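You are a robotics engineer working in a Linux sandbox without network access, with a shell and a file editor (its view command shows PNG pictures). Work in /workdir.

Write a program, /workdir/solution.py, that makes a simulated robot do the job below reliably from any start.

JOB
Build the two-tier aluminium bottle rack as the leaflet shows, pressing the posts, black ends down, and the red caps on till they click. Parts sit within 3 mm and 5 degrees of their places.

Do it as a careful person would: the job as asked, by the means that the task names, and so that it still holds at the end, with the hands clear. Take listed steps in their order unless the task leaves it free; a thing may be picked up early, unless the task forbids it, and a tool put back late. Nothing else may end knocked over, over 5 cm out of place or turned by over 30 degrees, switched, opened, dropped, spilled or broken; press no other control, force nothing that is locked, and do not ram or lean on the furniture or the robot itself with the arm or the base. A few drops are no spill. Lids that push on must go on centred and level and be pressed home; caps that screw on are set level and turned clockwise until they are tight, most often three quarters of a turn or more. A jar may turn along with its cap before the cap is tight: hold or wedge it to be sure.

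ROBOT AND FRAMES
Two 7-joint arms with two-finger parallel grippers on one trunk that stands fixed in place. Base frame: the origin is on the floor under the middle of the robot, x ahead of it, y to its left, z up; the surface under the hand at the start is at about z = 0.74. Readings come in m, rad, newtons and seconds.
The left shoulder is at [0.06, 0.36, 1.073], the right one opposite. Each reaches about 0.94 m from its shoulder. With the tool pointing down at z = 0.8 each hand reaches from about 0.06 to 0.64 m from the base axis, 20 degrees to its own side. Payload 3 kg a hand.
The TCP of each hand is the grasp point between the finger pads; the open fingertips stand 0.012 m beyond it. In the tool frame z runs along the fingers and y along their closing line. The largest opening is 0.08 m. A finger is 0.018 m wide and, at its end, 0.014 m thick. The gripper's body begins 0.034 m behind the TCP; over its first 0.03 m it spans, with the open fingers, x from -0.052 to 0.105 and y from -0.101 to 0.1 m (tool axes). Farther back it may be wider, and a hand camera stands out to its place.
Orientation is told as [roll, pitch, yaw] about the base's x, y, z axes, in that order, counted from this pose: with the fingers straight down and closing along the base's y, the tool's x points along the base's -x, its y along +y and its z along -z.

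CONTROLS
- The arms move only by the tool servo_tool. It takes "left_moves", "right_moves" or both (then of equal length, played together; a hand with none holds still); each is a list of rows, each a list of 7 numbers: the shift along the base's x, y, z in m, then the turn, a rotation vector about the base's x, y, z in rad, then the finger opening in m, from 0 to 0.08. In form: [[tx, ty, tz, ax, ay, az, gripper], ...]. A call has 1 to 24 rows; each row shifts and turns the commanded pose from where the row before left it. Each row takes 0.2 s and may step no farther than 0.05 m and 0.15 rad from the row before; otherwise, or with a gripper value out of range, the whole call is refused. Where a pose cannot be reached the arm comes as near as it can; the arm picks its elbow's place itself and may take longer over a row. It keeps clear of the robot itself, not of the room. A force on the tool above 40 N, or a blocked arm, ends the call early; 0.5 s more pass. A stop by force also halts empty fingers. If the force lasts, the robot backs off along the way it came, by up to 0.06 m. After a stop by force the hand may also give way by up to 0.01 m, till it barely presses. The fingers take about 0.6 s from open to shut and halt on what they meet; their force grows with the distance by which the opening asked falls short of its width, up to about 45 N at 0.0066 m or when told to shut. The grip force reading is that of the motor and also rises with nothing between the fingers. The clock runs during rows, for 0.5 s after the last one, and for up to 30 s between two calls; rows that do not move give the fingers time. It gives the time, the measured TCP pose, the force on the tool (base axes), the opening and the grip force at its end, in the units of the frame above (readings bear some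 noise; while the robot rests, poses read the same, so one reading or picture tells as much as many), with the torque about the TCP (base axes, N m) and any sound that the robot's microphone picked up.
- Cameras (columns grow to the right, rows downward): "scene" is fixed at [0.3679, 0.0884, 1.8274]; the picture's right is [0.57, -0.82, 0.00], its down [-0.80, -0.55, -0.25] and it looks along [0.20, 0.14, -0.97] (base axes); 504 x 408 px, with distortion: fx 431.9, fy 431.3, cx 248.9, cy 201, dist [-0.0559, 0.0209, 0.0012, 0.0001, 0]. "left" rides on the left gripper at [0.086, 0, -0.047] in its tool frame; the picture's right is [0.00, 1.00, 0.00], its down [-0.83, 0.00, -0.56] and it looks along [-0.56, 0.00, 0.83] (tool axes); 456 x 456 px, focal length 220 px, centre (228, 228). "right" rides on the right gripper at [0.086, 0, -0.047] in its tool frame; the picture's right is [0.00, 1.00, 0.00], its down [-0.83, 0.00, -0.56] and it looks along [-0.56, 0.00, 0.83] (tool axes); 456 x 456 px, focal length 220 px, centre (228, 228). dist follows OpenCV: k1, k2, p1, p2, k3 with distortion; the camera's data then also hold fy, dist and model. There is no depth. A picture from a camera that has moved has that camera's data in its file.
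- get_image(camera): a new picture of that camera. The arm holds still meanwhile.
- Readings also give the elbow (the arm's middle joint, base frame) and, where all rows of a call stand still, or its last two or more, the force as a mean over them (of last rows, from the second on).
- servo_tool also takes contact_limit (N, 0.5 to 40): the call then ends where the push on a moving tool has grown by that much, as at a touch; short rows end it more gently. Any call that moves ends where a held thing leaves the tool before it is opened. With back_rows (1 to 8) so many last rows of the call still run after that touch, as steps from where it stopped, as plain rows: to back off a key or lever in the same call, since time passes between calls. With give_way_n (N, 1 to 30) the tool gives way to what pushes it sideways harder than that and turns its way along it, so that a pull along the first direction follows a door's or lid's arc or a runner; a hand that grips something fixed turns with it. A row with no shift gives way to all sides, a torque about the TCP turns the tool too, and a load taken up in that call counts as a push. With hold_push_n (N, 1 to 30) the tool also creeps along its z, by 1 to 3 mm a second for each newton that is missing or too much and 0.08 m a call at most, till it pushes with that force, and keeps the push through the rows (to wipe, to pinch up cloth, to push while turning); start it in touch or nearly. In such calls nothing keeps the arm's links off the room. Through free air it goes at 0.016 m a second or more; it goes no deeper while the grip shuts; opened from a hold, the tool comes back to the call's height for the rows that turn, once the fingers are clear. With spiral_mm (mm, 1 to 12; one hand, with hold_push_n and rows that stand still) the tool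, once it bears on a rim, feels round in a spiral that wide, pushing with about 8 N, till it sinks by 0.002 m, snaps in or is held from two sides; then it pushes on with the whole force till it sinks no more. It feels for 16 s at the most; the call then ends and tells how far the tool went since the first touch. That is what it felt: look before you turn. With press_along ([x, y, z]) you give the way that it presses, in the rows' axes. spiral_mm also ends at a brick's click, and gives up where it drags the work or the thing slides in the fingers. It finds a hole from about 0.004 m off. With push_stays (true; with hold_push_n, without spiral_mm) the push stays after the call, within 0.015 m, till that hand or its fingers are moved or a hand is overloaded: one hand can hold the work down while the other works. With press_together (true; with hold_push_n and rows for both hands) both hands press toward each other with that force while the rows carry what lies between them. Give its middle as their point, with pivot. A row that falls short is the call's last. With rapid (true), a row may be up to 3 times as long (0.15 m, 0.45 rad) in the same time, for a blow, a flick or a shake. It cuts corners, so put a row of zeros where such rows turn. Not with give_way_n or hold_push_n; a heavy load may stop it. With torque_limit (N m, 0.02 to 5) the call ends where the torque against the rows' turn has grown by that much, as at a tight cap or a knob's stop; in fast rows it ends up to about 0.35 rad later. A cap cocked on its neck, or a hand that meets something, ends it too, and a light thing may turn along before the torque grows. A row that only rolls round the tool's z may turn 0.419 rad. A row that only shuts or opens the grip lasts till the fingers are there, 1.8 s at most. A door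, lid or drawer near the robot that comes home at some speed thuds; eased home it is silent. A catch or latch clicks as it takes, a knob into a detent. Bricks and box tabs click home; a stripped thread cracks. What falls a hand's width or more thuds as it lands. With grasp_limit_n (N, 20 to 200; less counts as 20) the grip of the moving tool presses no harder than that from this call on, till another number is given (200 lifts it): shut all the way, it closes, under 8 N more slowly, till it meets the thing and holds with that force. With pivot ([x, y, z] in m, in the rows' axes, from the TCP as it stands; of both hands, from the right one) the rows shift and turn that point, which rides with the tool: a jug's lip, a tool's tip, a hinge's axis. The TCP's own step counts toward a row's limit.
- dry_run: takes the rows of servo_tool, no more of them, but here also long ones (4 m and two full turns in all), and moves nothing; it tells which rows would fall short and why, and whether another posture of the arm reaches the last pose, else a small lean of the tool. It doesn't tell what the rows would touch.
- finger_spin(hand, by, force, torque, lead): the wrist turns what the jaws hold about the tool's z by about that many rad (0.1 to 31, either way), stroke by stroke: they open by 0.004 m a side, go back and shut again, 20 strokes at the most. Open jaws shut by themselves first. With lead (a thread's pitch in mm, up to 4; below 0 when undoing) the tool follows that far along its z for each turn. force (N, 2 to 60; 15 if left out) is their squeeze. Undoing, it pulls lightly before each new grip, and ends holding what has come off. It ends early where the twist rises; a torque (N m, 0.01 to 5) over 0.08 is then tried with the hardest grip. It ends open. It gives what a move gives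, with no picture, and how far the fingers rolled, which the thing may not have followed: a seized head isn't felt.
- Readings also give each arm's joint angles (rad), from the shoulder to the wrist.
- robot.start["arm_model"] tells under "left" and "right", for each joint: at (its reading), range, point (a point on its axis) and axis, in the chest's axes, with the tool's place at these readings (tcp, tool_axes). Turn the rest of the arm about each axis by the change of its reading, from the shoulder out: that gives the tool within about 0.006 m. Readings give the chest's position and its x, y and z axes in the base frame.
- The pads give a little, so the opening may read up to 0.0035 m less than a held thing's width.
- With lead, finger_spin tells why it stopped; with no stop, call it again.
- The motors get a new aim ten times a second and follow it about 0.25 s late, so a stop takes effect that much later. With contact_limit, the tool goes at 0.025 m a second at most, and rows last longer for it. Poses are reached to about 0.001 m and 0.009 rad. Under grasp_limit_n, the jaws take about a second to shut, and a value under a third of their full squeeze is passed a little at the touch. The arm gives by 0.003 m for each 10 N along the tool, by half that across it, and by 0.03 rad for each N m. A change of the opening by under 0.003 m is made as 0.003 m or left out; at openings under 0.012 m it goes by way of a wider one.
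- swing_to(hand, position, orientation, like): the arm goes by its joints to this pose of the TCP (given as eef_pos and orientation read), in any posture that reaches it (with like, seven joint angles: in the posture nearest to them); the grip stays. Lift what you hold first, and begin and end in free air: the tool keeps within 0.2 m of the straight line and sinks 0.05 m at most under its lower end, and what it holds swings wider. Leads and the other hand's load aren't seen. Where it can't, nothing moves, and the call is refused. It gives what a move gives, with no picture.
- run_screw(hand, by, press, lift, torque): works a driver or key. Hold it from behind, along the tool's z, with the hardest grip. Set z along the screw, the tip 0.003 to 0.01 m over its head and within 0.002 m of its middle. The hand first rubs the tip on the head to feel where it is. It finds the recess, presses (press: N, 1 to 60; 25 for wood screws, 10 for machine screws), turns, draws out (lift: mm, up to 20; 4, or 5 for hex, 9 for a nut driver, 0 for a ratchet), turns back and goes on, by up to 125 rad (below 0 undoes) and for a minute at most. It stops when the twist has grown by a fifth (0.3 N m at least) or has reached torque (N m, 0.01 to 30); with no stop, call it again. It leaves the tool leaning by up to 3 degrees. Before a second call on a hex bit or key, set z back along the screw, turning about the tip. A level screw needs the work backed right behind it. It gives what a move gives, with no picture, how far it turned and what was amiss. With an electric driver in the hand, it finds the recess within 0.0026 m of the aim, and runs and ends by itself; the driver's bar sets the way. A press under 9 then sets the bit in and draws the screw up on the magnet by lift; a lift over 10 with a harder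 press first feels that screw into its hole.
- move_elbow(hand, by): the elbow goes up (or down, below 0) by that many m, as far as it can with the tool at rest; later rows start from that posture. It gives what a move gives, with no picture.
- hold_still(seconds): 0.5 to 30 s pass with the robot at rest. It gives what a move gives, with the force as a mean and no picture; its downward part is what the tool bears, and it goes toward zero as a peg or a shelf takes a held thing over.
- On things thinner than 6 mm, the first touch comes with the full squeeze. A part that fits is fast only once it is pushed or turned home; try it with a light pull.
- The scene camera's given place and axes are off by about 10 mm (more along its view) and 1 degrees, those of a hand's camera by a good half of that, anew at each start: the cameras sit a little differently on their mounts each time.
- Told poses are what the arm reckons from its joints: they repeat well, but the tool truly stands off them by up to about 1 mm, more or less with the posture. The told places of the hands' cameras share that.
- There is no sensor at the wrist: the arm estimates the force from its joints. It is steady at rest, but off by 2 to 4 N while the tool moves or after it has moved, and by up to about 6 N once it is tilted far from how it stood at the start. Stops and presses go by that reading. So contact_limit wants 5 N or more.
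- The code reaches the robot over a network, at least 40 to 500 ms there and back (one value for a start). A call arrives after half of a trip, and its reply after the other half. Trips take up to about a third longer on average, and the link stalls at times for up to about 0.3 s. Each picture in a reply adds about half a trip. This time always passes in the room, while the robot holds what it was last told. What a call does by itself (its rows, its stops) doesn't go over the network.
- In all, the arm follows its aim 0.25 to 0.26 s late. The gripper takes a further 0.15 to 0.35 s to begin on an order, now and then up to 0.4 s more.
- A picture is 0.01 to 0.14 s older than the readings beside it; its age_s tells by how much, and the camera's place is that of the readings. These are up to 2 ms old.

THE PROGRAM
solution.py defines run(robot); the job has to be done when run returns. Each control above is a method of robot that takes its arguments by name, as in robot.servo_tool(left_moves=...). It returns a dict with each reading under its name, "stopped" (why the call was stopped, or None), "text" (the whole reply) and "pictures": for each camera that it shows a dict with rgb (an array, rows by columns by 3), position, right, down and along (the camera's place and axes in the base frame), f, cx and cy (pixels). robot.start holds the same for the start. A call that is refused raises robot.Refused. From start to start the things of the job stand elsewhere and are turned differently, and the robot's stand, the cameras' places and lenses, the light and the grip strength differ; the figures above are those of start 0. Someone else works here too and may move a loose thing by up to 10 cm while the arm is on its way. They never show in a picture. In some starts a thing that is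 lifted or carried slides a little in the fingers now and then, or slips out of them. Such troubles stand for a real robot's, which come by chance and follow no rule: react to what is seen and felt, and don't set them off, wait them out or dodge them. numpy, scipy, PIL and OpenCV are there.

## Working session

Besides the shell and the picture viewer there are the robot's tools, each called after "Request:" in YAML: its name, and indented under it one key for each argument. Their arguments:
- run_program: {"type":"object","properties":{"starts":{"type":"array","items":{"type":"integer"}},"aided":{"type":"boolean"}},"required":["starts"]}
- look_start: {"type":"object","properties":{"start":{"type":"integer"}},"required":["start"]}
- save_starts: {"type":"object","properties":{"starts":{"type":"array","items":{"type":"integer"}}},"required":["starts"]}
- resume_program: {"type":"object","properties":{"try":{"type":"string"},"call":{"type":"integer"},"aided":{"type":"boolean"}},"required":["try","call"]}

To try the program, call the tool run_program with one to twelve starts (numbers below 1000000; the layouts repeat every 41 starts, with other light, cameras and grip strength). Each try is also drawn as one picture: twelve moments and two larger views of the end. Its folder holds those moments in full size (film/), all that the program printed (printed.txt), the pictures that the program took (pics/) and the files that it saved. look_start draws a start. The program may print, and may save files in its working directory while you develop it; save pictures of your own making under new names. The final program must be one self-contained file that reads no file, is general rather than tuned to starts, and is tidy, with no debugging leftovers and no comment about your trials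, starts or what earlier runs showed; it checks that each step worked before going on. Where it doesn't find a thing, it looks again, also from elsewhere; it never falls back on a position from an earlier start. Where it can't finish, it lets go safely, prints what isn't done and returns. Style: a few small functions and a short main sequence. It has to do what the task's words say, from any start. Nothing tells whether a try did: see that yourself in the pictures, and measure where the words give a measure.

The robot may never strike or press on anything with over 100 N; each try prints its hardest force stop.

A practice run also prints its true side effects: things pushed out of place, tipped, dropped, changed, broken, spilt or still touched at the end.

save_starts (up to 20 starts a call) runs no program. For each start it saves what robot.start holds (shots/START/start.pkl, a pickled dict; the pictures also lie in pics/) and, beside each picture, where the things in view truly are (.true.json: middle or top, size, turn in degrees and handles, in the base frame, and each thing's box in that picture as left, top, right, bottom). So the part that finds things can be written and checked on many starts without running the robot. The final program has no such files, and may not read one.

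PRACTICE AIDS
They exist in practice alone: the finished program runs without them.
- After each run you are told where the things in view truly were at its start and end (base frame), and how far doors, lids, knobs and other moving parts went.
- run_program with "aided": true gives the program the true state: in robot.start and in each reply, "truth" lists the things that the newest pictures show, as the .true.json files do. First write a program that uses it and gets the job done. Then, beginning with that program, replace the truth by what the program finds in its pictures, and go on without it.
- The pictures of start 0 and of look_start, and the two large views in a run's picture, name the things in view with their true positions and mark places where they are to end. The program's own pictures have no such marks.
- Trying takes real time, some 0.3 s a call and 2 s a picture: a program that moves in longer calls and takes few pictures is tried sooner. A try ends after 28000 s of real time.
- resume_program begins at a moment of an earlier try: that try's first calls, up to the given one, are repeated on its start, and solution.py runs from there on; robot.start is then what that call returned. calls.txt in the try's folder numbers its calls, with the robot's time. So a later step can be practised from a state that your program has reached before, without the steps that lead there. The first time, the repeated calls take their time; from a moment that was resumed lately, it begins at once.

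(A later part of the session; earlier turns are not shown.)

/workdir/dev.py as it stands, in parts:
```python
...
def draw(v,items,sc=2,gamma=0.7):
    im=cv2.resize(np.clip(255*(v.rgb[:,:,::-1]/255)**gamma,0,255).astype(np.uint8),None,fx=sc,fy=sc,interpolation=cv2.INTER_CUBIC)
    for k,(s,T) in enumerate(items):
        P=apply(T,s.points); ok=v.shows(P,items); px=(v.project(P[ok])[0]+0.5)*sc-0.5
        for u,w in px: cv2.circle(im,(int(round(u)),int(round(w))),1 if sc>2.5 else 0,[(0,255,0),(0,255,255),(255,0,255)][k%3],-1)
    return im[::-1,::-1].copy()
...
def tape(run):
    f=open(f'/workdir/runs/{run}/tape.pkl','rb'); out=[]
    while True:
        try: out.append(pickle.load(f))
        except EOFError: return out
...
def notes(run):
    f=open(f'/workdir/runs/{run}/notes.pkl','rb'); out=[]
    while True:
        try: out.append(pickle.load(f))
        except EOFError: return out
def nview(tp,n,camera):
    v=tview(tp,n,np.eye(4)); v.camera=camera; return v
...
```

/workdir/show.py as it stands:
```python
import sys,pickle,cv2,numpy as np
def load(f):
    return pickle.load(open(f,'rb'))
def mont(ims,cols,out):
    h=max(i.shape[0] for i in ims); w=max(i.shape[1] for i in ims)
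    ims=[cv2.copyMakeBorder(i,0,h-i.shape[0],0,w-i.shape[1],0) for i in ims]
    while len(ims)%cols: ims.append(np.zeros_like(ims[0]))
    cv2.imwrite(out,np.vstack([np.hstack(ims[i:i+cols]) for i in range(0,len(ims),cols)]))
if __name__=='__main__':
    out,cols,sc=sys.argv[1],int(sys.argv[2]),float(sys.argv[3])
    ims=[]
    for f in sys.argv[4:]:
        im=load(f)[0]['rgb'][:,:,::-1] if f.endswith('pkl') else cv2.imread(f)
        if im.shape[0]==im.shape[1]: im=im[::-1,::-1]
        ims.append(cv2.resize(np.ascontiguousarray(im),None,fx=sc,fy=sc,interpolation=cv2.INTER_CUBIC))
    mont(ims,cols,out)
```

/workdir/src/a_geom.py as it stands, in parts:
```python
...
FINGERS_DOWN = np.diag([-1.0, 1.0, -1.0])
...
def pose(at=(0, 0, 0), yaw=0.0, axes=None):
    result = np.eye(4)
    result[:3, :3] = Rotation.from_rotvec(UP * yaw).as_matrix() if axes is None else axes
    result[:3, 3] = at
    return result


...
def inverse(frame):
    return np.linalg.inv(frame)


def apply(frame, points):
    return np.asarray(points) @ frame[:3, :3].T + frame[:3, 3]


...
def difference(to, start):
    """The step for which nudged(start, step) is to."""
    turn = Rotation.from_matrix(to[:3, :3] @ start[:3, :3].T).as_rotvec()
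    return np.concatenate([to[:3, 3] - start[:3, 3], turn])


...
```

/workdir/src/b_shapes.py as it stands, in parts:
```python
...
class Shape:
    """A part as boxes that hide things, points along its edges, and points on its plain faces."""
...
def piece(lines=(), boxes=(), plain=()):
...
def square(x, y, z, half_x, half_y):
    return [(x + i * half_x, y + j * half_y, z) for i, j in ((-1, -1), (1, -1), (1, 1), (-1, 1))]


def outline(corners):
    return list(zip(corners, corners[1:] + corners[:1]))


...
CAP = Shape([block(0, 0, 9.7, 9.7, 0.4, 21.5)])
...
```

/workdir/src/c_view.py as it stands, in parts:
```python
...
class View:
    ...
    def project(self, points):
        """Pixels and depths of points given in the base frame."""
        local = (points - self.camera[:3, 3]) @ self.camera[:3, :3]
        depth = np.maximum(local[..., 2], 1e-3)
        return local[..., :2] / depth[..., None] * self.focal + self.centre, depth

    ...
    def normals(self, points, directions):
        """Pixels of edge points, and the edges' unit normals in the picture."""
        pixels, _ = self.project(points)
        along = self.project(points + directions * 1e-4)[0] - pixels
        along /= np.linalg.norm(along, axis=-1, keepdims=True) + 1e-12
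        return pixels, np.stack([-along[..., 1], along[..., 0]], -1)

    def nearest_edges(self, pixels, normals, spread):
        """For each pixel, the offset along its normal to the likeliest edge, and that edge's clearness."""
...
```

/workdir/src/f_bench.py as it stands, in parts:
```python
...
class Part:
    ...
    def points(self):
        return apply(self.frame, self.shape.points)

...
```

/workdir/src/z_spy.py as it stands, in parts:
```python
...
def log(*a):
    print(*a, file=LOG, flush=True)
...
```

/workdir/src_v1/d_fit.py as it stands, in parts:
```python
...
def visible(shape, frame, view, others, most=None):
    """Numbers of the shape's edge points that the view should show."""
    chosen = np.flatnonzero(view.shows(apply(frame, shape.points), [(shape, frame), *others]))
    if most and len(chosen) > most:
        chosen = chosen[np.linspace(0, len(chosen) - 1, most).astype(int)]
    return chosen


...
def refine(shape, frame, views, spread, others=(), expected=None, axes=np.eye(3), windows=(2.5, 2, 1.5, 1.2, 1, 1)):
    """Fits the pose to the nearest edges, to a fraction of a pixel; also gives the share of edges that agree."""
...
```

```bash
cd /workdir && for r in 30 31 37 8 29 2; do echo == $r; grep -c . runs/014_start$r/log.txt; grep "PLACED" runs/014_start$r/log.txt | sed 's/  */ /g' | awk '{print}' | grep -v "''$" | cut -c1-80 | tr '\n' ';' | sed 's/PLACED //g' | cut -c1-700; echo; grep -c unwind runs/014_start$r/log.txt; grep -n "stopped\|fall\|out of reach\|spiral" runs/014_start$r/log.txt | sed 's/  */ /g' | cut -c1-330; done
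```

```text
== 30
1076
long post [-1.4 0.1 0.7 0.1 -3.1 -6.2] 'snap';long post [-0.7 0. 0. -1.1 -5.7 0.1] 'snap';long post [-1.1 0.1 0.6 -2.8 5.4 -2.7] 'snap';long post [ 0.2 0.2 -0.1 -1.5 -2.3 3.5] 'snap';red cap [-0.5 0.1 -0.1 -5.1 -8.2 3.7] 'snap';red cap [-0. 0.3 1. -0.2 -9.9 1.2] 'snap';short post [ 0.4 -0.5 -1.3 2. -20. -3.8] 'snap';short post [ -0.3 -0. -0.3 -0.1 -22.1 1.1] 'snap';

1
== 31
803
long post [-0.5 0.6 0.3 2.8 4.6 -3.3] 'snap';long post [ 0.1 0.5 -0.2 6.5 0.3 8.1] 'snap';long post [-1. 0.2 0.2 0.4 -0.9 1.7] 'snap';long post [-0.2 0.2 -0.3 1. -4.9 2. ] 'snap';

1
== 37
1101
long post [0.1 0.9 0.2 0.7 3.3 2.7] 'snap';long post [-0.1 0.5 -0.5 1.7 10.4 -0.3] 'snap';long post [-1.2 0.2 0.6 -3.9 9.1 -3.1] 'snap';long post [-0.5 0.1 -0.3 -2.2 -2.9 3.1] 'snap';red cap [-0.4 0.1 0.1 -2.9 9.8 1.6] 'snap';red cap [-0.7 0.4 0.4 2.2 0.7 -0.9] 'snap';short post [-0.2 0.3 -0.6 -1.8 -7.4 -5.2] 'snap';short post [ -0.6 0.6 0.8 2.3 -12.3 -1.8] 'snap';

0
876: move right [344.2 10.7 913.2] yaw -0.1 tilt 2.3 err [ -0.3 0. -16. 2. 12. 0.1] gap 0.0197 {'hold_push_n': 12, 'spiral_mm': 4, 'press_along': [0, 0, -1]} #371 t=583.7 F=[-0.7, 2.7, 0.9] the right tool went since the first touch: [-0.0002, -0.0002, -0.0159] | heard: snap | stopped in row 3 (right hand): it sank and bears agai
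940: move right [345.1 231.1 915.3] yaw 0.0 tilt 2.0 err [ 0.2 -0.8 -14.7 5. 7. 0.2] gap 0.0197 {'hold_push_n': 12, 'spiral_mm': 4, 'press_along': [0, 0, -1]} #396 t=621.2 F=[0.2, 1.5, 2.6] the right tool went since the first touch: [0.0002, -0.0001, -0.0146] | stopped in row 3 (right hand): it sank and bears again, or is held f
== 8
1042
long post [-0.3 0.6 -0.6 3.1 3.5 -0.7] 'snap';long post [ 0.1 0.7 -0.4 1.7 7.2 0.7] 'snap';long post [ -0.3 0.5 -0.9 3.7 5.6 -13.9] 'snap';long post [-0.5 0.4 -1. 0.4 3.1 -2.6] 'snap';red cap [ 0.5 0.1 0.2 -0.5 10.3 10.3] 'snap';red cap [ 0.5 0.6 -0.8 0. 2.6 7.3] 'snap';short post [ 0.3 0.3 -0.2 0.8 1.3 -5.8] 'snap';

0
1022: move right [349.8 289.2 988.8] yaw -0.0 tilt 6.3 err [-0.4 0.2 -0.4 1.4 -3.5 1.1] gap 0.0 #433 t=685.3 F=[0.1, 1.0, 0.2] stopped in row 16 (right hand): the held thing left the tool; the commanded pose is now the measured one
1032: if not self.move(*goals, step=step) and (self.stopped or not self.move(goals[-1], step=step)):
== 29
1110
long post [-0.7 0.7 0.2 0.5 -2.6 0.3] 'snap';long post [-0.7 0.4 -0.5 -1.7 0.6 8.8] 'snap';long post [-1.2 0.1 0.5 -4. 2.2 4.2] 'snap';long post [-1.4 0.2 -0.1 0.5 5.5 -1.7] 'snap';red cap [-0.4 0.3 0.8 4.3 0.9 -2.9] 'snap';red cap [ -0.3 0.4 -0.2 0.1 -15.7 -4.2] 'snap';short post [ -0.5 0.4 -0.9 -0.2 -17.5 1.9] 'snap';short post [ -0.1 0.2 -0.7 2.3 -18.6 -2.2] 'snap';

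0
311: move left [337.8 73.3 880.8] yaw -0.1 tilt 0.2 err [ 0.1 -0.9 14.3 -0. -3. -3.8] gap 0.0036 {'contact_limit': 18} #147 t=248.2 F=[0.2, 0.1, 0.9] heard: snap | stopped in row 12 (left hand): the force on the tool passed its limit at 40 N (the readings are from after the stop); the commanded pose is now the measured one
== 2
1089
long post [-1.1 -0.1 0.2 2.6 3.6 -0.6] 'snap';long post [ 0.4 -0.4 -1.3 2.7 12.1 4.8] 'snap';long post [-0.2 0.4 0.9 -0.7 12.9 1.4] 'snap';long post [-0.1 0.4 0.2 4.6 9. -4.1] 'snap';red cap [-0.1 0.5 -0.5 -0.3 2. 3.1] 'snap';red cap [ 0. 0.2 -0.9 1.6 1.4 -1.9] 'snap';short post [ 0.7 4.4 0.4 32.2 -3.9 60.9] 'snap';short post [-0.3 -0.6 -0.9 3.5 -0.3 2. ] 'snap';

1
978: move right [487.5 7.8 929.1] yaw -1.4 tilt 0.4 err [ 0.9 -12. -13.8 13.9 -5.3 -10.9] gap 0.0196 {'hold_push_n': 12, 'spiral_mm': 4, 'press_along': [0, 0, -1]} #405 t=780.6 F=[-3.0, 7.0, 6.5] the right tool went since the first touch: [0.0008, -0.0117, 0.0005]
```

```bash
cd /workdir && echo 29; sed -n 296,318p runs/014_start29/log.txt | grep -v '^  look\|tier' | sed 's/  */ /g' | cut -c1-200; echo 2; sed -n 935,1010p runs/014_start2/log.txt | grep -v '^  look' | awk '!/^  move/ || /\{|stopped|heard|short/' | sed 's/  */ /g' | cut -c1-170; echo 31; grep "scan\|PICK shelf" runs/014_start31/log.txt | tail -5
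```

```text
29
hold 0.92 [-0.6 0.2 -0. -1.8 3.4 0.2]
relocate rack 0.69 [387.7 184.4 739.6] yaw -89.7 tilt 0.3 [ 0.4 0.4 -0.2 1. -0.3 1. ]
 move left [336.9 73.6 882.9] yaw 0.1 tilt 6.1 err [-0.4 -0.1 -0.1 -2.5 -2.8 -0.5] gap 0.02 #139 t=232.4 F=[-0.3, -0.4, -0.4] 
 move left [336.9 73.4 877.8] yaw 0.1 tilt 6.1 err [-0.4 -0.3 27.8 -0.6 -2.8 -0.3] gap 0.02 {'contact_limit': 8} #140 t=234.1 F=[-0.5, 0.5, 0.6] TOUCH
LEFT TO GO [-0.4 -0.3 19.8 -0.6 -2.8 -0.3]
 move left [338.1 73.5 859.5] yaw 0.1 tilt 5.7 err [ 0.9 -0.1 5.2 0.6 5.9 -0.1] gap 0.02 {'contact_limit': 15} #141 t=239.3 F=[0.4, -0.6, 4.0] TOUCH
LEFT TO GO [ 0.8 -0.2 1.5 0.4 5.2 -0.2]
 move left [337.8 73.6 859.5] yaw 0.1 tilt 5.9 err [-0.3 0.1 0. -1. -4. -0.1] gap 0.032 #142 t=240.7 F=[-0.1, -0.5, 0.0] 
 move left [337.3 73.4 908.9] yaw 0.1 tilt 5.9 err [-0.7 -0.1 -0.6 -0.7 -3. -0.1] gap 0.032 #143 t=242.1 F=[-1.1, -0.3, 0.3] 
 move left [337. 74.3 899.9] yaw -0.0 tilt 0.2 err [-0.7 0.1 0.4 -2. -3. -1.8] gap 0.032 #144 t=242.9 F=[-0.5, -0.1, 1.3] 
 move left [337.3 74.6 899.1] yaw -0.0 tilt 0.0 err [-0.2 0.4 -0.5 0.5 0.7 -1.3] gap 0.0036 #145 t=244.5 F=[-0.3, 1.2, 1.3] 
 move left [337.3 74.4 885.6] yaw -0.0 tilt 0.0 err [-0.4 0.2 0.1 0. 0. -1.8] gap 0.0036 #146 t=245.3 F=[-1.0, -1.8, 0.0] 
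 move left [337.8 73.3 880.8] yaw -0.1 tilt 0.2 err [ 0.1 -0.9 14.3 -0. -3. -3.8] gap 0.0036 {'contact_limit': 18} #147 t=248.2 F=[0.2, 0.1, 0.9] heard: snap | stopped in row 12 (left hand): the force
LEFT TO GO [ 0.1 -0.9 1.3 -0. -3. -3.8]
 move left [338.3 74.4 898.8] yaw -0.0 tilt 0.3 err [ 0.6 0.2 -0.7 -2. -5. -1.8] gap 0.0036 #148 t=249.2 F=[0.4, 0.5, -0.6] 
 move left [338.2 74.4 899.1] yaw -0.0 tilt 0.3 err [ 0.4 0.1 -0.2 0.5 -3.7 -1.3] gap 0.0316 #149 t=250.6 F=[0.0, 0.4, -0.6] 
relocate rack 0.74 [387.6 183.9 739.8] yaw -89.6 tilt 0.3 [-0.1 -0.5 0.1 2.6 -0.3 0.9]
2
 tier 0.75 [-1.1 1.1 0.1 -2.1 5.2 0.5]
 tier 0.75 [-1.3 1.1 0.2 -2.1 8. 0.9]
 tier 0.75 [-1.4 1.2 0.3 -2.1 8.5 1.1]
hold 0.75 [-1.1 1.1 0.1 -2.1 5.2 0.5]
 tier 0.86 [-0.2 0.4 -0.1 -1.3 1.6 -0.3]
 tier 0.86 [-0.2 0.4 -0.2 -1.4 1.3 -0.7]
 tier 0.86 [-0.2 0.4 -0.2 -1.5 1.2 -0.7]
hold 0.86 [-0.2 0.4 -0.1 -1.3 1.6 -0.3]
 tier 0.66 [-0.1 0.2 0.2 -0.2 -0.1 -1.4]
 tier 0.67 [ 0.4 -0.2 -0.5 -1.5 -1.1 -4.5]
relocate rack 0.67 [436.6 129.8 739.1] yaw -90.4 tilt 0.3 [ 0.4 -0.2 -0.4 -1.4 -1. -4.3]
 tier 0.82 [ 2.1 -0.2 0.3 -1.6 -3.8 -0.9]
 tier 0.84 [ 0.6 -0.2 1.1 0.1 -1.7 -0.3]
 tier 0.84 [ 0.5 -0.2 1.1 0.1 -1.6 -0.2]
hold 0.82 [ 2.1 -0.2 0.3 -1.6 -3.8 -0.9]
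 tier 0.7 [ 0.4 -0.1 -0.1 -0.8 0. 0.2]
 tier 0.71 [ 0.4 -0.1 -0.1 -0.8 -0.1 0.3]
relocate rack 0.7 [437. 129.7 739. ] yaw -90.4 tilt 0.3 [ 0.4 -0.1 -0.1 -0.8 0. 0.2]
 move right [488. 19.4 944. ] yaw -0.2 tilt 0.7 err [-0.1 0.3 24.2 -0.6 -3.7 2.5] gap 0.0196 {'contact_limit': 8} #398 t=753.0 F=[0.2, -0.8, 0.3] TOUCH
LEFT TO GO [-0.1 0.3 16.2 -0.6 -3.7 2.5]
 move right [488.1 19.8 943. ] yaw -0.2 tilt 0.7 err [ 0. 0.7 22.7 -0.5 -3.2 2.2] gap 0.0197 {'contact_limit': 15} #399 t=755.7 F=[-0.7, -0.5, -0.4] TOUCH
LEFT TO GO [-0. 0.7 15.2 -0.6 -3.7 2.5]
 tier 0.83 [-1.7 -0.2 -0.2 1.4 11.4 -2.1]
 tier 0.85 [-1.8 -0.2 -0.2 1.4 17.6 -2.5]
 tier 0.85 [-1.8 -0.2 -0.2 1.4 18.1 -2.4]
hold 0.83 [-1.7 -0.2 -0.2 1.4 11.4 -2.1]
 tier 0.74 [-0.8 0.1 1. -0.1 -1.1 2.2]
 tier 0.75 [-0.8 0.1 1.1 -0.3 -0.9 2.1]
relocate rack 0.74 [436.3 129.8 740. ] yaw -90.3 tilt 0.2 [-0.8 0.1 1. -0.1 -1.1 2.2]
 move right [486.6 19.8 942.9] yaw -0.7 tilt 0.6 err [ 0.9 0.3 22.2 -0.8 8.8 -7.6] gap 0.0197 {'contact_limit': 8} #404 t=763.6 F=[-0.3, -1.5, -0.3] TOUCH
LEFT TO GO [ 0.9 0.3 14.2 -0.8 8.8 -7.6]
 move right [487.5 7.8 929.1] yaw -1.4 tilt 0.4 err [ 0.9 -12. -13.8 13.9 -5.3 -10.9] gap 0.0196 {'hold_push_n': 12, 'spiral_mm': 4, 'press_along': [0, 0, -1]} #405 t=780
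 move right [487.6 12.7 927.4] yaw -1.0 tilt 0.7 err [ 1.9 -6.8 10.2 2.2 0.8 -11.6] gap 0.0196 {'contact_limit': 15} #406 t=783.7 F=[-2.4, -1.3, 1.1] heard: snap | TOUCH
LEFT TO GO [ 1.9 -6.8 -1.3 2.2 0.8 -11.6]
 tier 0.62 [ 4.5 -4.8 -0.7 1.2 -0.2 -51.9]
 tier 0.62 [ 4.8 -5.1 -0.6 0.2 -0.4 -54.8]
relocate rack 0.62 [440.8 125. 739.3] yaw -93.2 tilt 0.2 [ 4.5 -4.8 -0.7 1.2 -0.2 -51.9]
 tier 0.48 [-0.5 -3. -0.5 33.6 -3.2 9. ]
relocate short post 0.48 [485.6 17. 891.8] yaw -89.7 tilt 1.7 [-0.5 -3. -0.5 33.6 -3.2 9. ]
PLACED short post [ 0.7 4.4 0.4 32.2 -3.9 60.9] 'snap'
PICK short post right [ 0. 0. 32.] yaw 90.0 tilt 0.0 0.0 0.034
 tier 0.81 [ 0.6 -0. -0.2 0.5 0.8 -1.9]
 tier 0.81 [ 0.6 -0. -0.2 0.4 0.8 -3. ]
 tier 0.82 [ 0.6 0.1 -0.5 4.9 9.4 3.6]
relocate short post 0.81 [ 808.7 -137.9 743.1] yaw -90.1 tilt 0.1 [ 0.6 -0. -0.2 0.5 0.8 -1.8]
 move right [ 808.8 -138.1 774.9] yaw 0.2 tilt 0.2 err [ 0.1 -0.2 -0.2 -1.2 2.2 4.8] gap 0.0346 {'contact_limit': 8} #414 t=797.5 F=[0.3, 0.3, 0.6] 
 tier 0.72 [ 0. 0.7 -0.1 -2. -6.2 0.9]
 tier 0.68 [-0.8 0.8 0.5 0.2 6.4 0.1]
 tier 0.68 [-1.1 0.8 0.7 0.1 11.2 0.1]
hold 0.72 [ 0.1 0.6 -0.1 -2.7 -6.8 1.1]
31
scan 0.85 [563.4 613.  755.4] yaw 176.2 tilt 6.1 False
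scan 0.85 [563.4 613.  755.4] yaw -3.8 tilt 6.1 False
scan 0.85 [563.4 613.  755.3] yaw 176.2 tilt 6.1 False
scan 0.78 [852.6 632.1 756.8] yaw 18.7 tilt 6.3 True
PICK shelf left [ 0.  0. 20.] yaw 90.0 tilt 0.0 0.0 0.02
```

```bash
cd /workdir && cat > tab.py <<'E'
import re,sys,numpy as np
for run in sys.argv[2:]:
    print('==',run)
    row=None
    for l in open(f'runs/{run}/log.txt'):
        l=re.sub(r' +',' ',l.strip()).replace('[ ','[')
        if l.startswith('PICK'):
            row=' '.join(l.split()[1:3])[:10]+' '+l.split('tilt ')[1][:4]; cum=np.zeros(6); first=True
        elif row is None: continue
        elif l.startswith('move') and 'contact' in l and first:
            row+=' y'+l.split('yaw ')[1].split('.')[0]; first=False
        elif l.startswith('hold'):
            v=np.array(l.split('[')[1].rstrip(']').split(),float); cum+=v
            row+=f' |{cum[0]:.1f} {cum[1]:.1f} {cum[2]:.1f} {cum[4]:.0f}'
        elif l.startswith('LEFT'):
            row+=' L'+l.split('[')[1].split()[2]
        elif 'snap' in l and l.startswith('move'): row+='*'
        elif l.startswith('PLACED'):
            if re.search(sys.argv[1],row): print(row)
            row=None
E
python3 tab.py 'post|cap' 014_start30 014_start37 014_start8 014_start29 014_start2
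```

```text
== 014_start30
long post 5.7  y0 |-0.1 0.8 -0.1 4 |-0.3 0.4 -0.2 2 |-0.2 0.3 -0.1 1 L2.3* L1.1
long post 11.5 y-0 |-1.1 0.6 -0.3 9 |-0.6 0.4 -0.4 0 |0.6 0.3 -0.1 -8 L0.4 L0.4* L0.1
long post 17.2 y0 |-1.2 0.2 -0.3 12 |-1.2 0.2 -0.1 9 |-1.4 0.0 0.0 10 L1.9* L0.6
long post 22.9 y0 |-0.1 0.4 0.1 -5 |0.5 -0.4 0.3 -12 |0.5 0.3 0.2 -7 L0.5 L0.5* L1.1
red cap 0.0  y0 |-0.6 1.2 -0.1 5 |-0.4 1.6 -0.2 13 |-0.5 1.3 -0.3 13 L1.* L-0.1
red cap 0.0  y0 |-0.4 -0.2 -0.2 2 |-0.2 0.0 -0.3 6 |-0.3 -0.2 -0.4 9 L1.2 L1.2* L2.1
short post 0.0  y-0 |-0.8 0.5 -0.3 6 |-0.6 0.1 -0.4 6 |-0.1 0.5 -0.1 4 L-0.6 L-0.7* L-0.9
short post 0.0  y0 |0.3 0.1 -0.1 2 |-0.4 0.2 -0.1 -7 |-0.1 0.1 0.0 -12 L-0.3* L-1.4
== 014_start37
long post 0.0  y-0 |-0.6 -0.1 -0.2 5 |-0.3 0.0 -0.2 3 |0.6 0.5 -0.1 -2 L1.1* L-0.1
long post 0.0  y-0 |-0.2 -0.2 0.1 2 |-0.3 -0.1 0.1 -1 |-0.1 -0.3 0.0 2 L1.4* L0.1
long post 0.0  y-0 |-0.6 -0.1 0.0 1 |-0.7 -0.2 0.1 0 |-0.7 -0.1 0.3 1 L1.8 L1.8* L3.
long post 11.5 y-0 |-0.7 0.2 -0.2 3 |-1.1 0.2 -0.1 6 |-1.1 -0.1 -0.2 2 L0.1 L-0.* L0.4
red cap 0.0  y-0 |-0.5 -0.7 0.0 -2 |-0.2 -0.6 -0.7 45 |-0.4 -0.9 -0.8 48 L17.1 L16.7 |-0.7 -0.5 -0.9 49 L16.6*
red cap 0.0  y-0 |0.0 0.1 -0.8 46 |0.2 0.1 -0.7 44 |0.2 0.1 -0.7 43 L15.8 L15.4 |-0.2 0.0 -0.8 43 L15.9* L0.1
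short post 0.0  y-0 |0.8 -0.6 0.0 1 |1.7 -0.4 0.1 2 |0.8 -0.4 0.1 4 L-0.2* L-1.2
short post 0.0  y-0 |1.0 -0.2 0.0 -6 |1.2 -0.5 0.1 -15 |1.2 -0.4 0.1 -15 L-0.1* L-1.3
== 014_start8
long post 11.5 y-1 |-0.5 1.5 -0.2 2 |-0.1 1.6 -0.2 -1 |0.0 1.5 -0.3 3 L0.9* L-0.3
long post 17.2 y-1 |-1.2 1.2 -0.1 2 |0.1 1.7 -0.1 -4 |-0.5 1.3 -0.3 -4 L2. L2.* L0.3
long post 28.6 y-1 |-0.4 1.6 0.4 -5 |-0.2 2.1 0.4 -6 |-0.3 1.9 0.3 -3 L1. L1.* L-0.1
long post 5.7  y-1 |-0.2 0.0 0.1 -2 |-1.1 0.2 -0.1 1 |-0.9 0.2 0.0 -1 L0.8 L0.7* L-0.5
red cap 0.0  y-1 |0.0 1.3 -0.1 4 |-0.2 1.4 0.7 -23 |0.0 1.6 0.7 -23 L15. L0.7* L1.3
red cap 0.0  y-1 |-1.8 1.3 0.1 43 |-1.4 1.3 0.1 44 |-1.4 1.3 0.2 44 L15.7 L15. |-1.7 1.6 0.3 45 L1.1* L-0.
short post 0.0  y-1 |-0.8 1.2 -0.2 1 |-0.7 1.3 0.0 0 |-0.7 1.1 -0.1 2 L1.5* L0.2
== 014_start29
long post 0.0  y1 |0.6 0.3 0.3 -6 |0.2 1.7 1.8 2 |-0.5 1.4 0.2 3 L2. L1.7* L1.1
long post 0.0  y1 |-0.9 0.5 -0.1 6 |-0.2 0.5 0.1 -3 |-0.6 0.9 0.2 -0 L0.5 L0.5* L0.2
long post 5.7  y1 |-0.3 0.6 -0.2 2 |0.3 0.2 0.0 -3 |-0.3 0.4 0.0 0 L19.8 L1.5* L1.3
long post 17.2 y1 |0.5 0.7 -0.2 -13 |0.8 0.6 -0.4 -20 |1.1 0.7 0.1 -25 L1.* L-0.2
red cap 0.0  y1 |-0.6 0.7 -0.1 -0 |-0.4 0.8 -0.1 1 |-0.5 0.6 -0.1 0 L1.1 L1.* L1.2
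red cap 0.0  y0 |-0.8 0.9 -0.2 -3 |-0.6 0.9 -0.2 -8 |-0.0 0.8 -0.1 -10 L15.5 L1.5* L0.3
short post 11.5 y1 |-0.8 0.1 -0.1 1 |0.0 0.4 0.0 -3 |0.1 0.0 0.3 -11 L-0.6* L-2.1
short post 5.7  y1 |-0.7 0.9 -0.1 -2 |-0.5 1.3 -0.5 -0 |-0.4 0.7 -0.6 -3 L0.3* L-1.
== 014_start2
long post 5.7  y-0 |-0.1 1.4 -0.1 2 |-0.1 0.9 0.0 0 |0.1 0.9 0.0 4 L20.5 L20.5 |-0.1 1.0 -0.2 8 L1.5* L0.2
long post 5.7  y-0 |0.0 0.6 0.1 0 |0.1 0.3 0.3 -3 |-1.0 0.4 0.1 7 L0.4 L0.4* L0.4
long post 17.2 y-0 |-1.1 0.2 -0.3 4 |-1.8 0.0 -0.4 13 |-1.5 0.3 -0.4 11 L2.1* L0.8
long post 22.9 y0 |0.0 1.0 0.1 -6 |0.0 0.5 0.1 -7 |0.5 0.1 0.3 -15 L1.5 L1.4* L1.5
red cap 0.0  y-0 |-1.1 1.1 -0.1 47 |-1.7 1.0 -0.3 47 |-1.0 1.1 -0.4 47 L16.3* L0.4
red cap 0.0  y0 |-0.8 0.6 -0.1 37 |-0.1 0.8 0.1 39 |-1.1 0.2 0.1 38 L1.9* L0.7
short post 0.0  y0 |-1.1 1.1 0.1 5 |-1.3 1.5 0.0 7 |0.8 1.3 0.3 3 L16.2 L15.2 |-0.9 1.1 0.1 14 L14.2* L-1.3
short post 0.0  y0 |0.1 0.6 -0.1 -7 |0.2 0.8 0.2 -11 |-0.3 0.9 0.3 -5 L-1.* L-2.1
```

```bash
cd /workdir && cat > t3.py <<'E'
from dev import *
ims=[]
for run in ['014_start37','014_start2']:
    tp=tape(run)
    N=[(n,k) for w,n,k in notes(run) if w=='hold' and k['kind']=='red cap']
    for n,k in N[:3]:
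        v=nview(tp,n,k['camera']); im=draw(v,[(CAP,k['frame'])],sc=6)
        c=(455-v.project(apply(k['frame'],CAP.middle))[0]+0.5)*6
        x,y=c.astype(int); ims.append(im[y-210:y+210,x-230:x+230])
mont(ims,3,'m.jpg')
E
python3 t3.py
```

```text
(no output)
```

View /workdir/m.jpg

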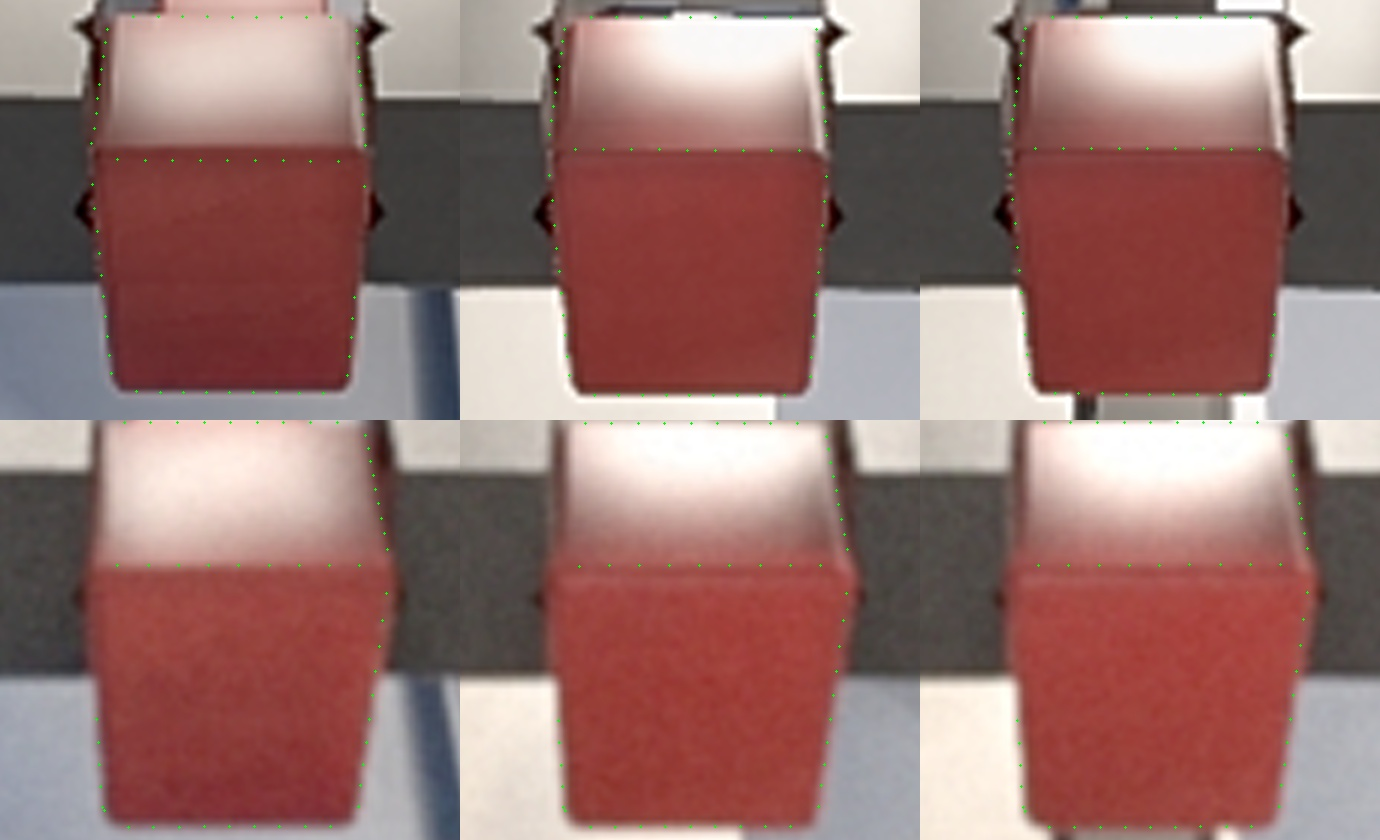

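```bash
cd /workdir && cat > t4.py <<'E'
from dev import *
def log(*a): pass
import dev; dev.log=log
D=[]
for run in ['014_start37','014_start2','014_start30','014_start8','014_start29','011_start6']:
    tp=tape(run)
    N=[(n,k) for w,n,k in notes(run) if w=='hold' and k['kind']=='red cap']
    for n,k in N:
        v=nview(tp,n,k['camera']); h=inverse(v.tool)@k['frame']
        # level it
        y=np.round(np.arctan2(-(FINGERS_DOWN@h[:3,:3])[0,1],(FINGERS_DOWN@h[:3,:3])[1,1])/(np.pi/2))*np.pi/2
        h[:3,:3]=FINGERS_DOWN@pose(yaw=y)[:3,:3]; h[2,3]=0.0165
        D.append((v,v.tool@h))
print(len(D))
def capm(w,h,c,ch,z0,mode):
    lv=[square(0,0,z0,w,w),square(0,0,h-ch,w,w),square(0,0,h,w-c,w-c)]
    lines=outline(lv[0])+outline(lv[2])+list(zip(lv[0],lv[1]))
    if mode==0: lines+=outline(lv[1])
    return Shape([piece(lines,[(lv[0][0],lv[1][2]),((c-w,c-w,z0),lv[2][2])])])
for name,sh in [('old',CAP)]+[((w,h,c,ch,z0,m),capm(w,h,c,ch,z0,m)) for w,h,c,ch,z0,m in [(9.7,22,1,1,0.4,0),(9.7,22,1,1,0.4,1),(9.7,22,0.5,0.5,0.4,1),(9.7,22,0.3,0.3,0.4,1),(9.7,21.7,0.5,0.5,0.2,1),(9.8,22,0.7,0.7,0,1),(9.8,22,0.7,0.7,0,0)]]:
    out=[]
    for v,T in D:
        ax=v.tool[:3,:3]
        s,F=refine(sh,T,[v],np.array([.003,.001,.0005,.006,.05,.008]),axes=ax)
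        d=np.kron(np.eye(2),ax.T)@difference(F,T)*1000
        out.append([s,(inverse(v.tool)@F)[0,3]*1000,d[2],d[4]])
    out=np.array(out); print(name,out.mean(0),out.std(0))
E
python3 t4.py
```

```text
41
old [ 0.5   0.05 -0.04 -3.29] [ 0.08  0.72  0.09 14.52]
(9.7, 22, 1, 1, 0.4, 0) [ 0.48  0.01 -0.06 -8.02] [ 0.08  0.68  0.1  16.59]
(9.7, 22, 1, 1, 0.4, 1) [ 0.47  0.01 -0.04 -3.91] [ 0.09  0.68  0.1  18.42]
(9.7, 22, 0.5, 0.5, 0.4, 1) [ 0.48  0.11 -0.05  0.82] [ 0.09  0.74  0.13 16.47]
(9.7, 22, 0.3, 0.3, 0.4, 1) [ 0.5   0.19 -0.08  2.97] [ 0.1   0.78  0.12 17.52]
(9.7, 21.7, 0.5, 0.5, 0.2, 1) [ 0.48 -0.05 -0.07 -0.24] [ 0.09  0.72  0.13 15.23]
(9.8, 22, 0.7, 0.7, 0, 1) [ 0.47 -0.29  0.   -5.24] [ 0.09  0.71  0.13 15.59]
(9.8, 22, 0.7, 0.7, 0, 0) [ 0.48 -0.31  0.01 -9.12] [ 0.07  0.69  0.11 14.43]
```

```bash
cd /workdir && for r in 37 2 30; do sed -n '/PICK red cap/,/PICK short post/p' runs/014_start$r/log.txt | grep "^hold\|^PICK red\|relocate red" | sed 's/  */ /g' | cut -c1-100 | head -7; done; cat > t5.py <<'E'
from dev import *
run='014_start30'; tp=tape(run)
for n,k in [(n,k) for w,n,k in notes(run) if w=='hold' and k['kind']=='red cap'][:3]:
    v=nview(tp,n,k['camera']); print(np.round((inverse(v.tool)@k['frame'])[:3,3]*1000,1))
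    ch=visible(CAP,k['frame'],v,[]); P=apply(k['frame'],CAP.points[ch]); px,nr=v.normals(P,CAP.directions[ch]@k['frame'][:3,:3].T)
    o,c=v.nearest_edges(px,nr,1.5)
    L=apply(inverse(v.tool),P)*1000
    for a,b,cc,nn in list(zip(L,o,c,nr))[::4]: print(np.round(a),np.round(nn,1),round(b,1),round(cc,2),end=' | ')
    print()
E
python3 t5.py | sed 's/  */ /g'
```

```text
PICK red cap right [ 0. 0. 23.] yaw 90.0 tilt 0.0 0.0 0.034
relocate red cap 0.91 [ 537.4 -183.7 742.8] yaw -90.1 tilt 0.0 [ 0.9 0.3 -0. -0.2 0.3 12.4]
hold 0.73 [-0.5 -0.7 -0. 0.3 -1.8 0.1]
hold 0.8 [ 0.3 0.1 -0.7 1.1 47. -1.2]
hold 0.9 [-0.2 -0.3 -0.1 0.8 3. -0.7]
hold 0.88 [-0.3 0.4 -0.1 0.7 1. -0.8]
relocate red cap 0.89 [345.5 10.7 891.6] yaw -89.8 tilt 0.7 [-0.5 -0.3 0.4 -3. 12. 3. ]
PICK red cap right [ 0. 0. 23.] yaw 90.0 tilt 0.0 0.0 0.034
relocate red cap 0.83 [ 579.6 -179.6 743.4] yaw -90.4 tilt 0.1 [ 0.5 -0.2 -0.1 0. 0.2 -6.7]
hold 0.74 [-1.1 1.1 -0.1 0.6 46.6 -1.4]
hold 0.83 [-0.6 -0.1 -0.2 -0. 0.8 -0.4]
hold 0.82 [ 0.7 0.1 -0.1 0.5 -0.1 -1. ]
relocate red cap 0.79 [387.3 20.7 891. ] yaw -89.8 tilt 0.4 [ 0.2 -0.2 -0.2 0.3 4.7 4.1]
PICK red cap right [ 0. 0. 23.] yaw 90.0 tilt 0.0 0.0 0.034
PICK red cap right [ 0. 0. 23.] yaw 90.0 tilt 0.0 0.0 0.034
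relocate red cap 0.82 [ 598.5 -223.1 743.7] yaw -89.7 tilt 0.0 [ 0.3 0.1 -0.1 -0. -0.2 7.1]
hold 0.77 [-0.6 1.2 -0.1 -0.4 5.1 0.3]
hold 0.88 [ 0.2 0.4 -0.1 -0.4 7.8 0.4]
hold 0.85 [-0.1 -0.3 -0.1 0.6 -0.3 -0.5]
relocate red cap 0.92 [406.6 -24.6 891.9] yaw -89.6 tilt 0.3 [-0.4 0.2 -0.2 -4.4 -7.9 4.9]
PICK red cap right [ 0. 0. 23.] yaw 90.0 tilt 0.0 0.0 0.034
[-1.1 0.2 22.9]
[ 9. 8. 22.] [-0. -1.] 0.0 0.94 | [ 9. 0. 22.] [-0. -1.] 0.2 0.96 | [ 9. -7. 22.] [-0. -1.] 0.3 0.97 | [8. 2. 1.] [-0. -1.] -0.4 0.68 | [ 9. -6. 1.] [-0. -1.] -0.2 0.78 | [ 3. -9. 1.] [-1. 0.1] -0.5 0.9 | [ -5. -10. 1.] [-1. 0.1] -0.0 0.96 | [-11. -6. 1.] [0. 1.] 0.2 0.72 | [-11. 2. 1.] [0. 1.] 4.4 0.94 | [ 9. 10. 21.] [-1. 0.1] 0.0 0.93 | [ 9. 10. 13.] [-1. 0.1] -0.2 0.94 | [ 9. -9. 15.] [-1. -0.1] 0.1 0.9 | [ 9. -9. 7.] [-1. -0.1] 0.0 0.85 | 
[-0.7 0.6 22.8]
[ 9. 8. 22.] [-0. -1.] -0.0 1.0 | [ 9. 1. 22.] [-0. -1.] 0.0 1.0 | [ 9. -7. 22.] [-0. -1.] 0.3 0.98 | [9. 3. 1.] [-0. -1.] -0.5 0.83 | [ 9. -5. 1.] [-0. -1.] -0.2 0.8 | [ 3. -9. 1.] [-1. 0.1] -0.2 0.95 | [-5. -9. 1.] [-1. 0.1] 0.0 0.99 | [-11. -5. 1.] [0. 1.] -0.2 0.97 | [-11. 2. 1.] [0. 1.] -0.1 0.63 | [ 9. 10. 20.] [-1. 0.1] -0.1 0.99 | [ 9. 10. 13.] [-1. 0.1] -0.3 0.99 | [ 9. -9. 15.] [-1. -0.1] 0.2 0.96 | [ 9. -9. 7.] [-1. -0.1] -0.2 0.77 | 
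[-0.8 0.4 22.7]
[ 9. 8. 22.] [-0. -1.] 0.1 0.99 | [ 9. 0. 22.] [-0. -1.] 0.1 0.74 | [ 9. -7. 22.] [-0. -1.] 0.4 0.99 | [9. 2. 1.] [-0. -1.] -0.1 0.75 | [ 9. -5. 1.] [-0. -1.] -0.0 0.83 | [ 3. -9. 1.] [-1. 0.1] -0.2 0.94 | [-5. -9. 1.] [-1. 0.1] -0.0 0.99 | [-11. -6. 1.] [0. 1.] 0.6 0.86 | [-11. 2. 1.] [0. 1.] 0.3 0.99 | [ 9. 10. 20.] [-1. 0.1] 0.1 0.99 | [ 9. 10. 13.] [-1. 0.1] -0.1 0.99 | [ 9. -9. 14.] [-1. -0.1] 0.2 0.96 | [ 9. -9. 7.] [-1. -0.1] 0.1 0.73 | 
```

```bash
cd /workdir && sed -i "s/,'011_start6'\]/]/; s/h\[2,3\]=0.0165/h[2,3]=0.023/" t4.py && python3 t4.py
```

```text
33
old [ 0.75 -0.65 -0.12 -1.34] [ 0.08  0.86  0.21 22.32]
(9.7, 22, 1, 1, 0.4, 0) [ 0.68 -0.69 -0.16 -5.42] [ 0.08  0.79  0.23 18.14]
(9.7, 22, 1, 1, 0.4, 1) [ 0.74 -0.73 -0.15 -9.33] [ 0.1   0.77  0.23 18.16]
(9.7, 22, 0.5, 0.5, 0.4, 1) [ 0.77 -0.62 -0.02  4.35] [ 0.09  0.88  0.19 15.81]
(9.7, 22, 0.3, 0.3, 0.4, 1) [ 0.78 -0.53 -0.    9.09] [ 0.08  0.93  0.2  19.6 ]
(9.7, 21.7, 0.5, 0.5, 0.2, 1) [ 0.77 -0.82 -0.13  0.92] [ 0.08  0.9   0.2  23.29]
(9.8, 22, 0.7, 0.7, 0, 1) [ 0.74 -1.19  0.1  -5.24] [ 0.09  0.99  0.18 15.68]
(9.8, 22, 0.7, 0.7, 0, 0) [ 0.67 -1.22  0.14 -2.81] [ 0.07  1.05  0.19 16.34]
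```

```bash
cd /workdir && python3 tab.py 'shelf|rail|joint' 014_start30 014_start37 014_start8 014_start29 014_start2 014_start31 | cut -c1-150 | awk '/==/ || /shelf/ || /guard/ || /[ |-][2-9]\.[0-9] .* L/ || /L[1-2][0-9]/'
```

```text
== 014_start30
shelf left 0.0  y-73 |-0.5 -0.9 -0.1 2 |-0.5 -0.3 0.1 2 |0.6 -1.0 0.3 -12 L0.5
long rail 0.0  y90 |-2.6 1.6 -0.4 2 |-0.8 1.6 -0.2 -3 |0.7 1.3 -0.1 -2 L-0.3
shelf left 0.0  y3 |-0.5 0.6 0.1 6 |-0.7 0.3 0.2 2 |0.0 0.3 0.2 -8 L0.6
guard rail 0.0  y89 |-0.4 2.0 0.0 -2 |-1.4 2.7 -0.3 1 |1.4 1.7 0.3 -4 L-1.9
== 014_start37
shelf left 0.0  y57 |1.1 -0.7 -0.1 -12 |-0.4 -0.6 -0.2 0 |-0.5 -0.8 0.2 4 L0.8
short rail 0.0  y89 |-0.2 1.4 0.0 3 |0.3 0.1 0.1 -2 |0.4 0.3 0.3 -3 L19.1 L-1.
shelf left 0.0  y-78 |0.5 -0.4 0.3 32 |0.6 0.0 0.6 38 |0.1 0.2 0.4 33 L1.
guard rail 0.0  y89 |0.0 0.7 0.1 -3 |0.0 0.5 0.0 -2 |0.0 0.6 0.1 -4 L-1.2
== 014_start8
shelf left 5.7  y30 |0.3 0.5 0.2 -5 |-0.1 0.4 0.2 2 |0.3 0.7 0.3 -5 L0.7
shelf left 5.7  y-108 |-0.2 0.5 -0.3 2 |-1.0 0.7 -0.2 -2 |-1.3 1.1 -0.4 0 L1.6 L1.6
== 014_start29
shelf left 5.7  y-8 |0.8 -0.4 0.2 -6 |0.4 -0.2 0.5 -7 |0.9 0.0 0.7 -13 L0.7
long rail 0.0  y90 |0.3 0.9 -0.1 -0 |0.6 1.9 0.2 -9 |0.0 1.1 0.1 -4 L12. L12.1 |-2.2 1.3 0.4 -102 L-1.
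long rail 0.0  y90 |0.4 1.4 0.0 -1 |1.2 1.8 0.2 -4 |2.7 1.3 0.4 -2 L13.4 L13.3 |1.0 1.8 0.1 -108 L0.9
shelf left 0.0  y-5 |-0.5 0.0 0.0 2 |-1.1 0.5 -0.4 3 |-0.8 0.1 -0.3 5 L0.8
guard rail 0.0  y90 |-1.1 1.0 0.3 -14 |-1.8 0.7 0.4 -19 |-1.8 0.5 0.6 -26 L-1.3
== 014_start2
shelf left 0.0  y0 |0.6 0.3 0.1 -3 |-1.2 0.5 0.2 5 |-1.4 0.6 0.6 9 L0.2
short rail 0.0  y89 |-0.3 0.0 0.0 -1 |-0.1 1.2 0.1 1 |-1.9 0.5 2.2 -12 L-1.9
shelf left 0.0  y-7 |0.0 0.2 -0.1 -2 |-0.7 0.4 -0.4 -2 |-0.5 0.6 -0.2 3 L0.8
guard rail 0.0  y89 |0.0 0.0 -0.1 -3 |0.1 0.0 -0.2 -5 |-0.1 -0.3 -0.1 -8 L-0.8
== 014_start31
shelf left 0.0  y-94 |0.5 0.3 0.2 -3 |0.1 0.7 0.4 -0 |-0.0 0.6 0.4 -2 L0.9
```

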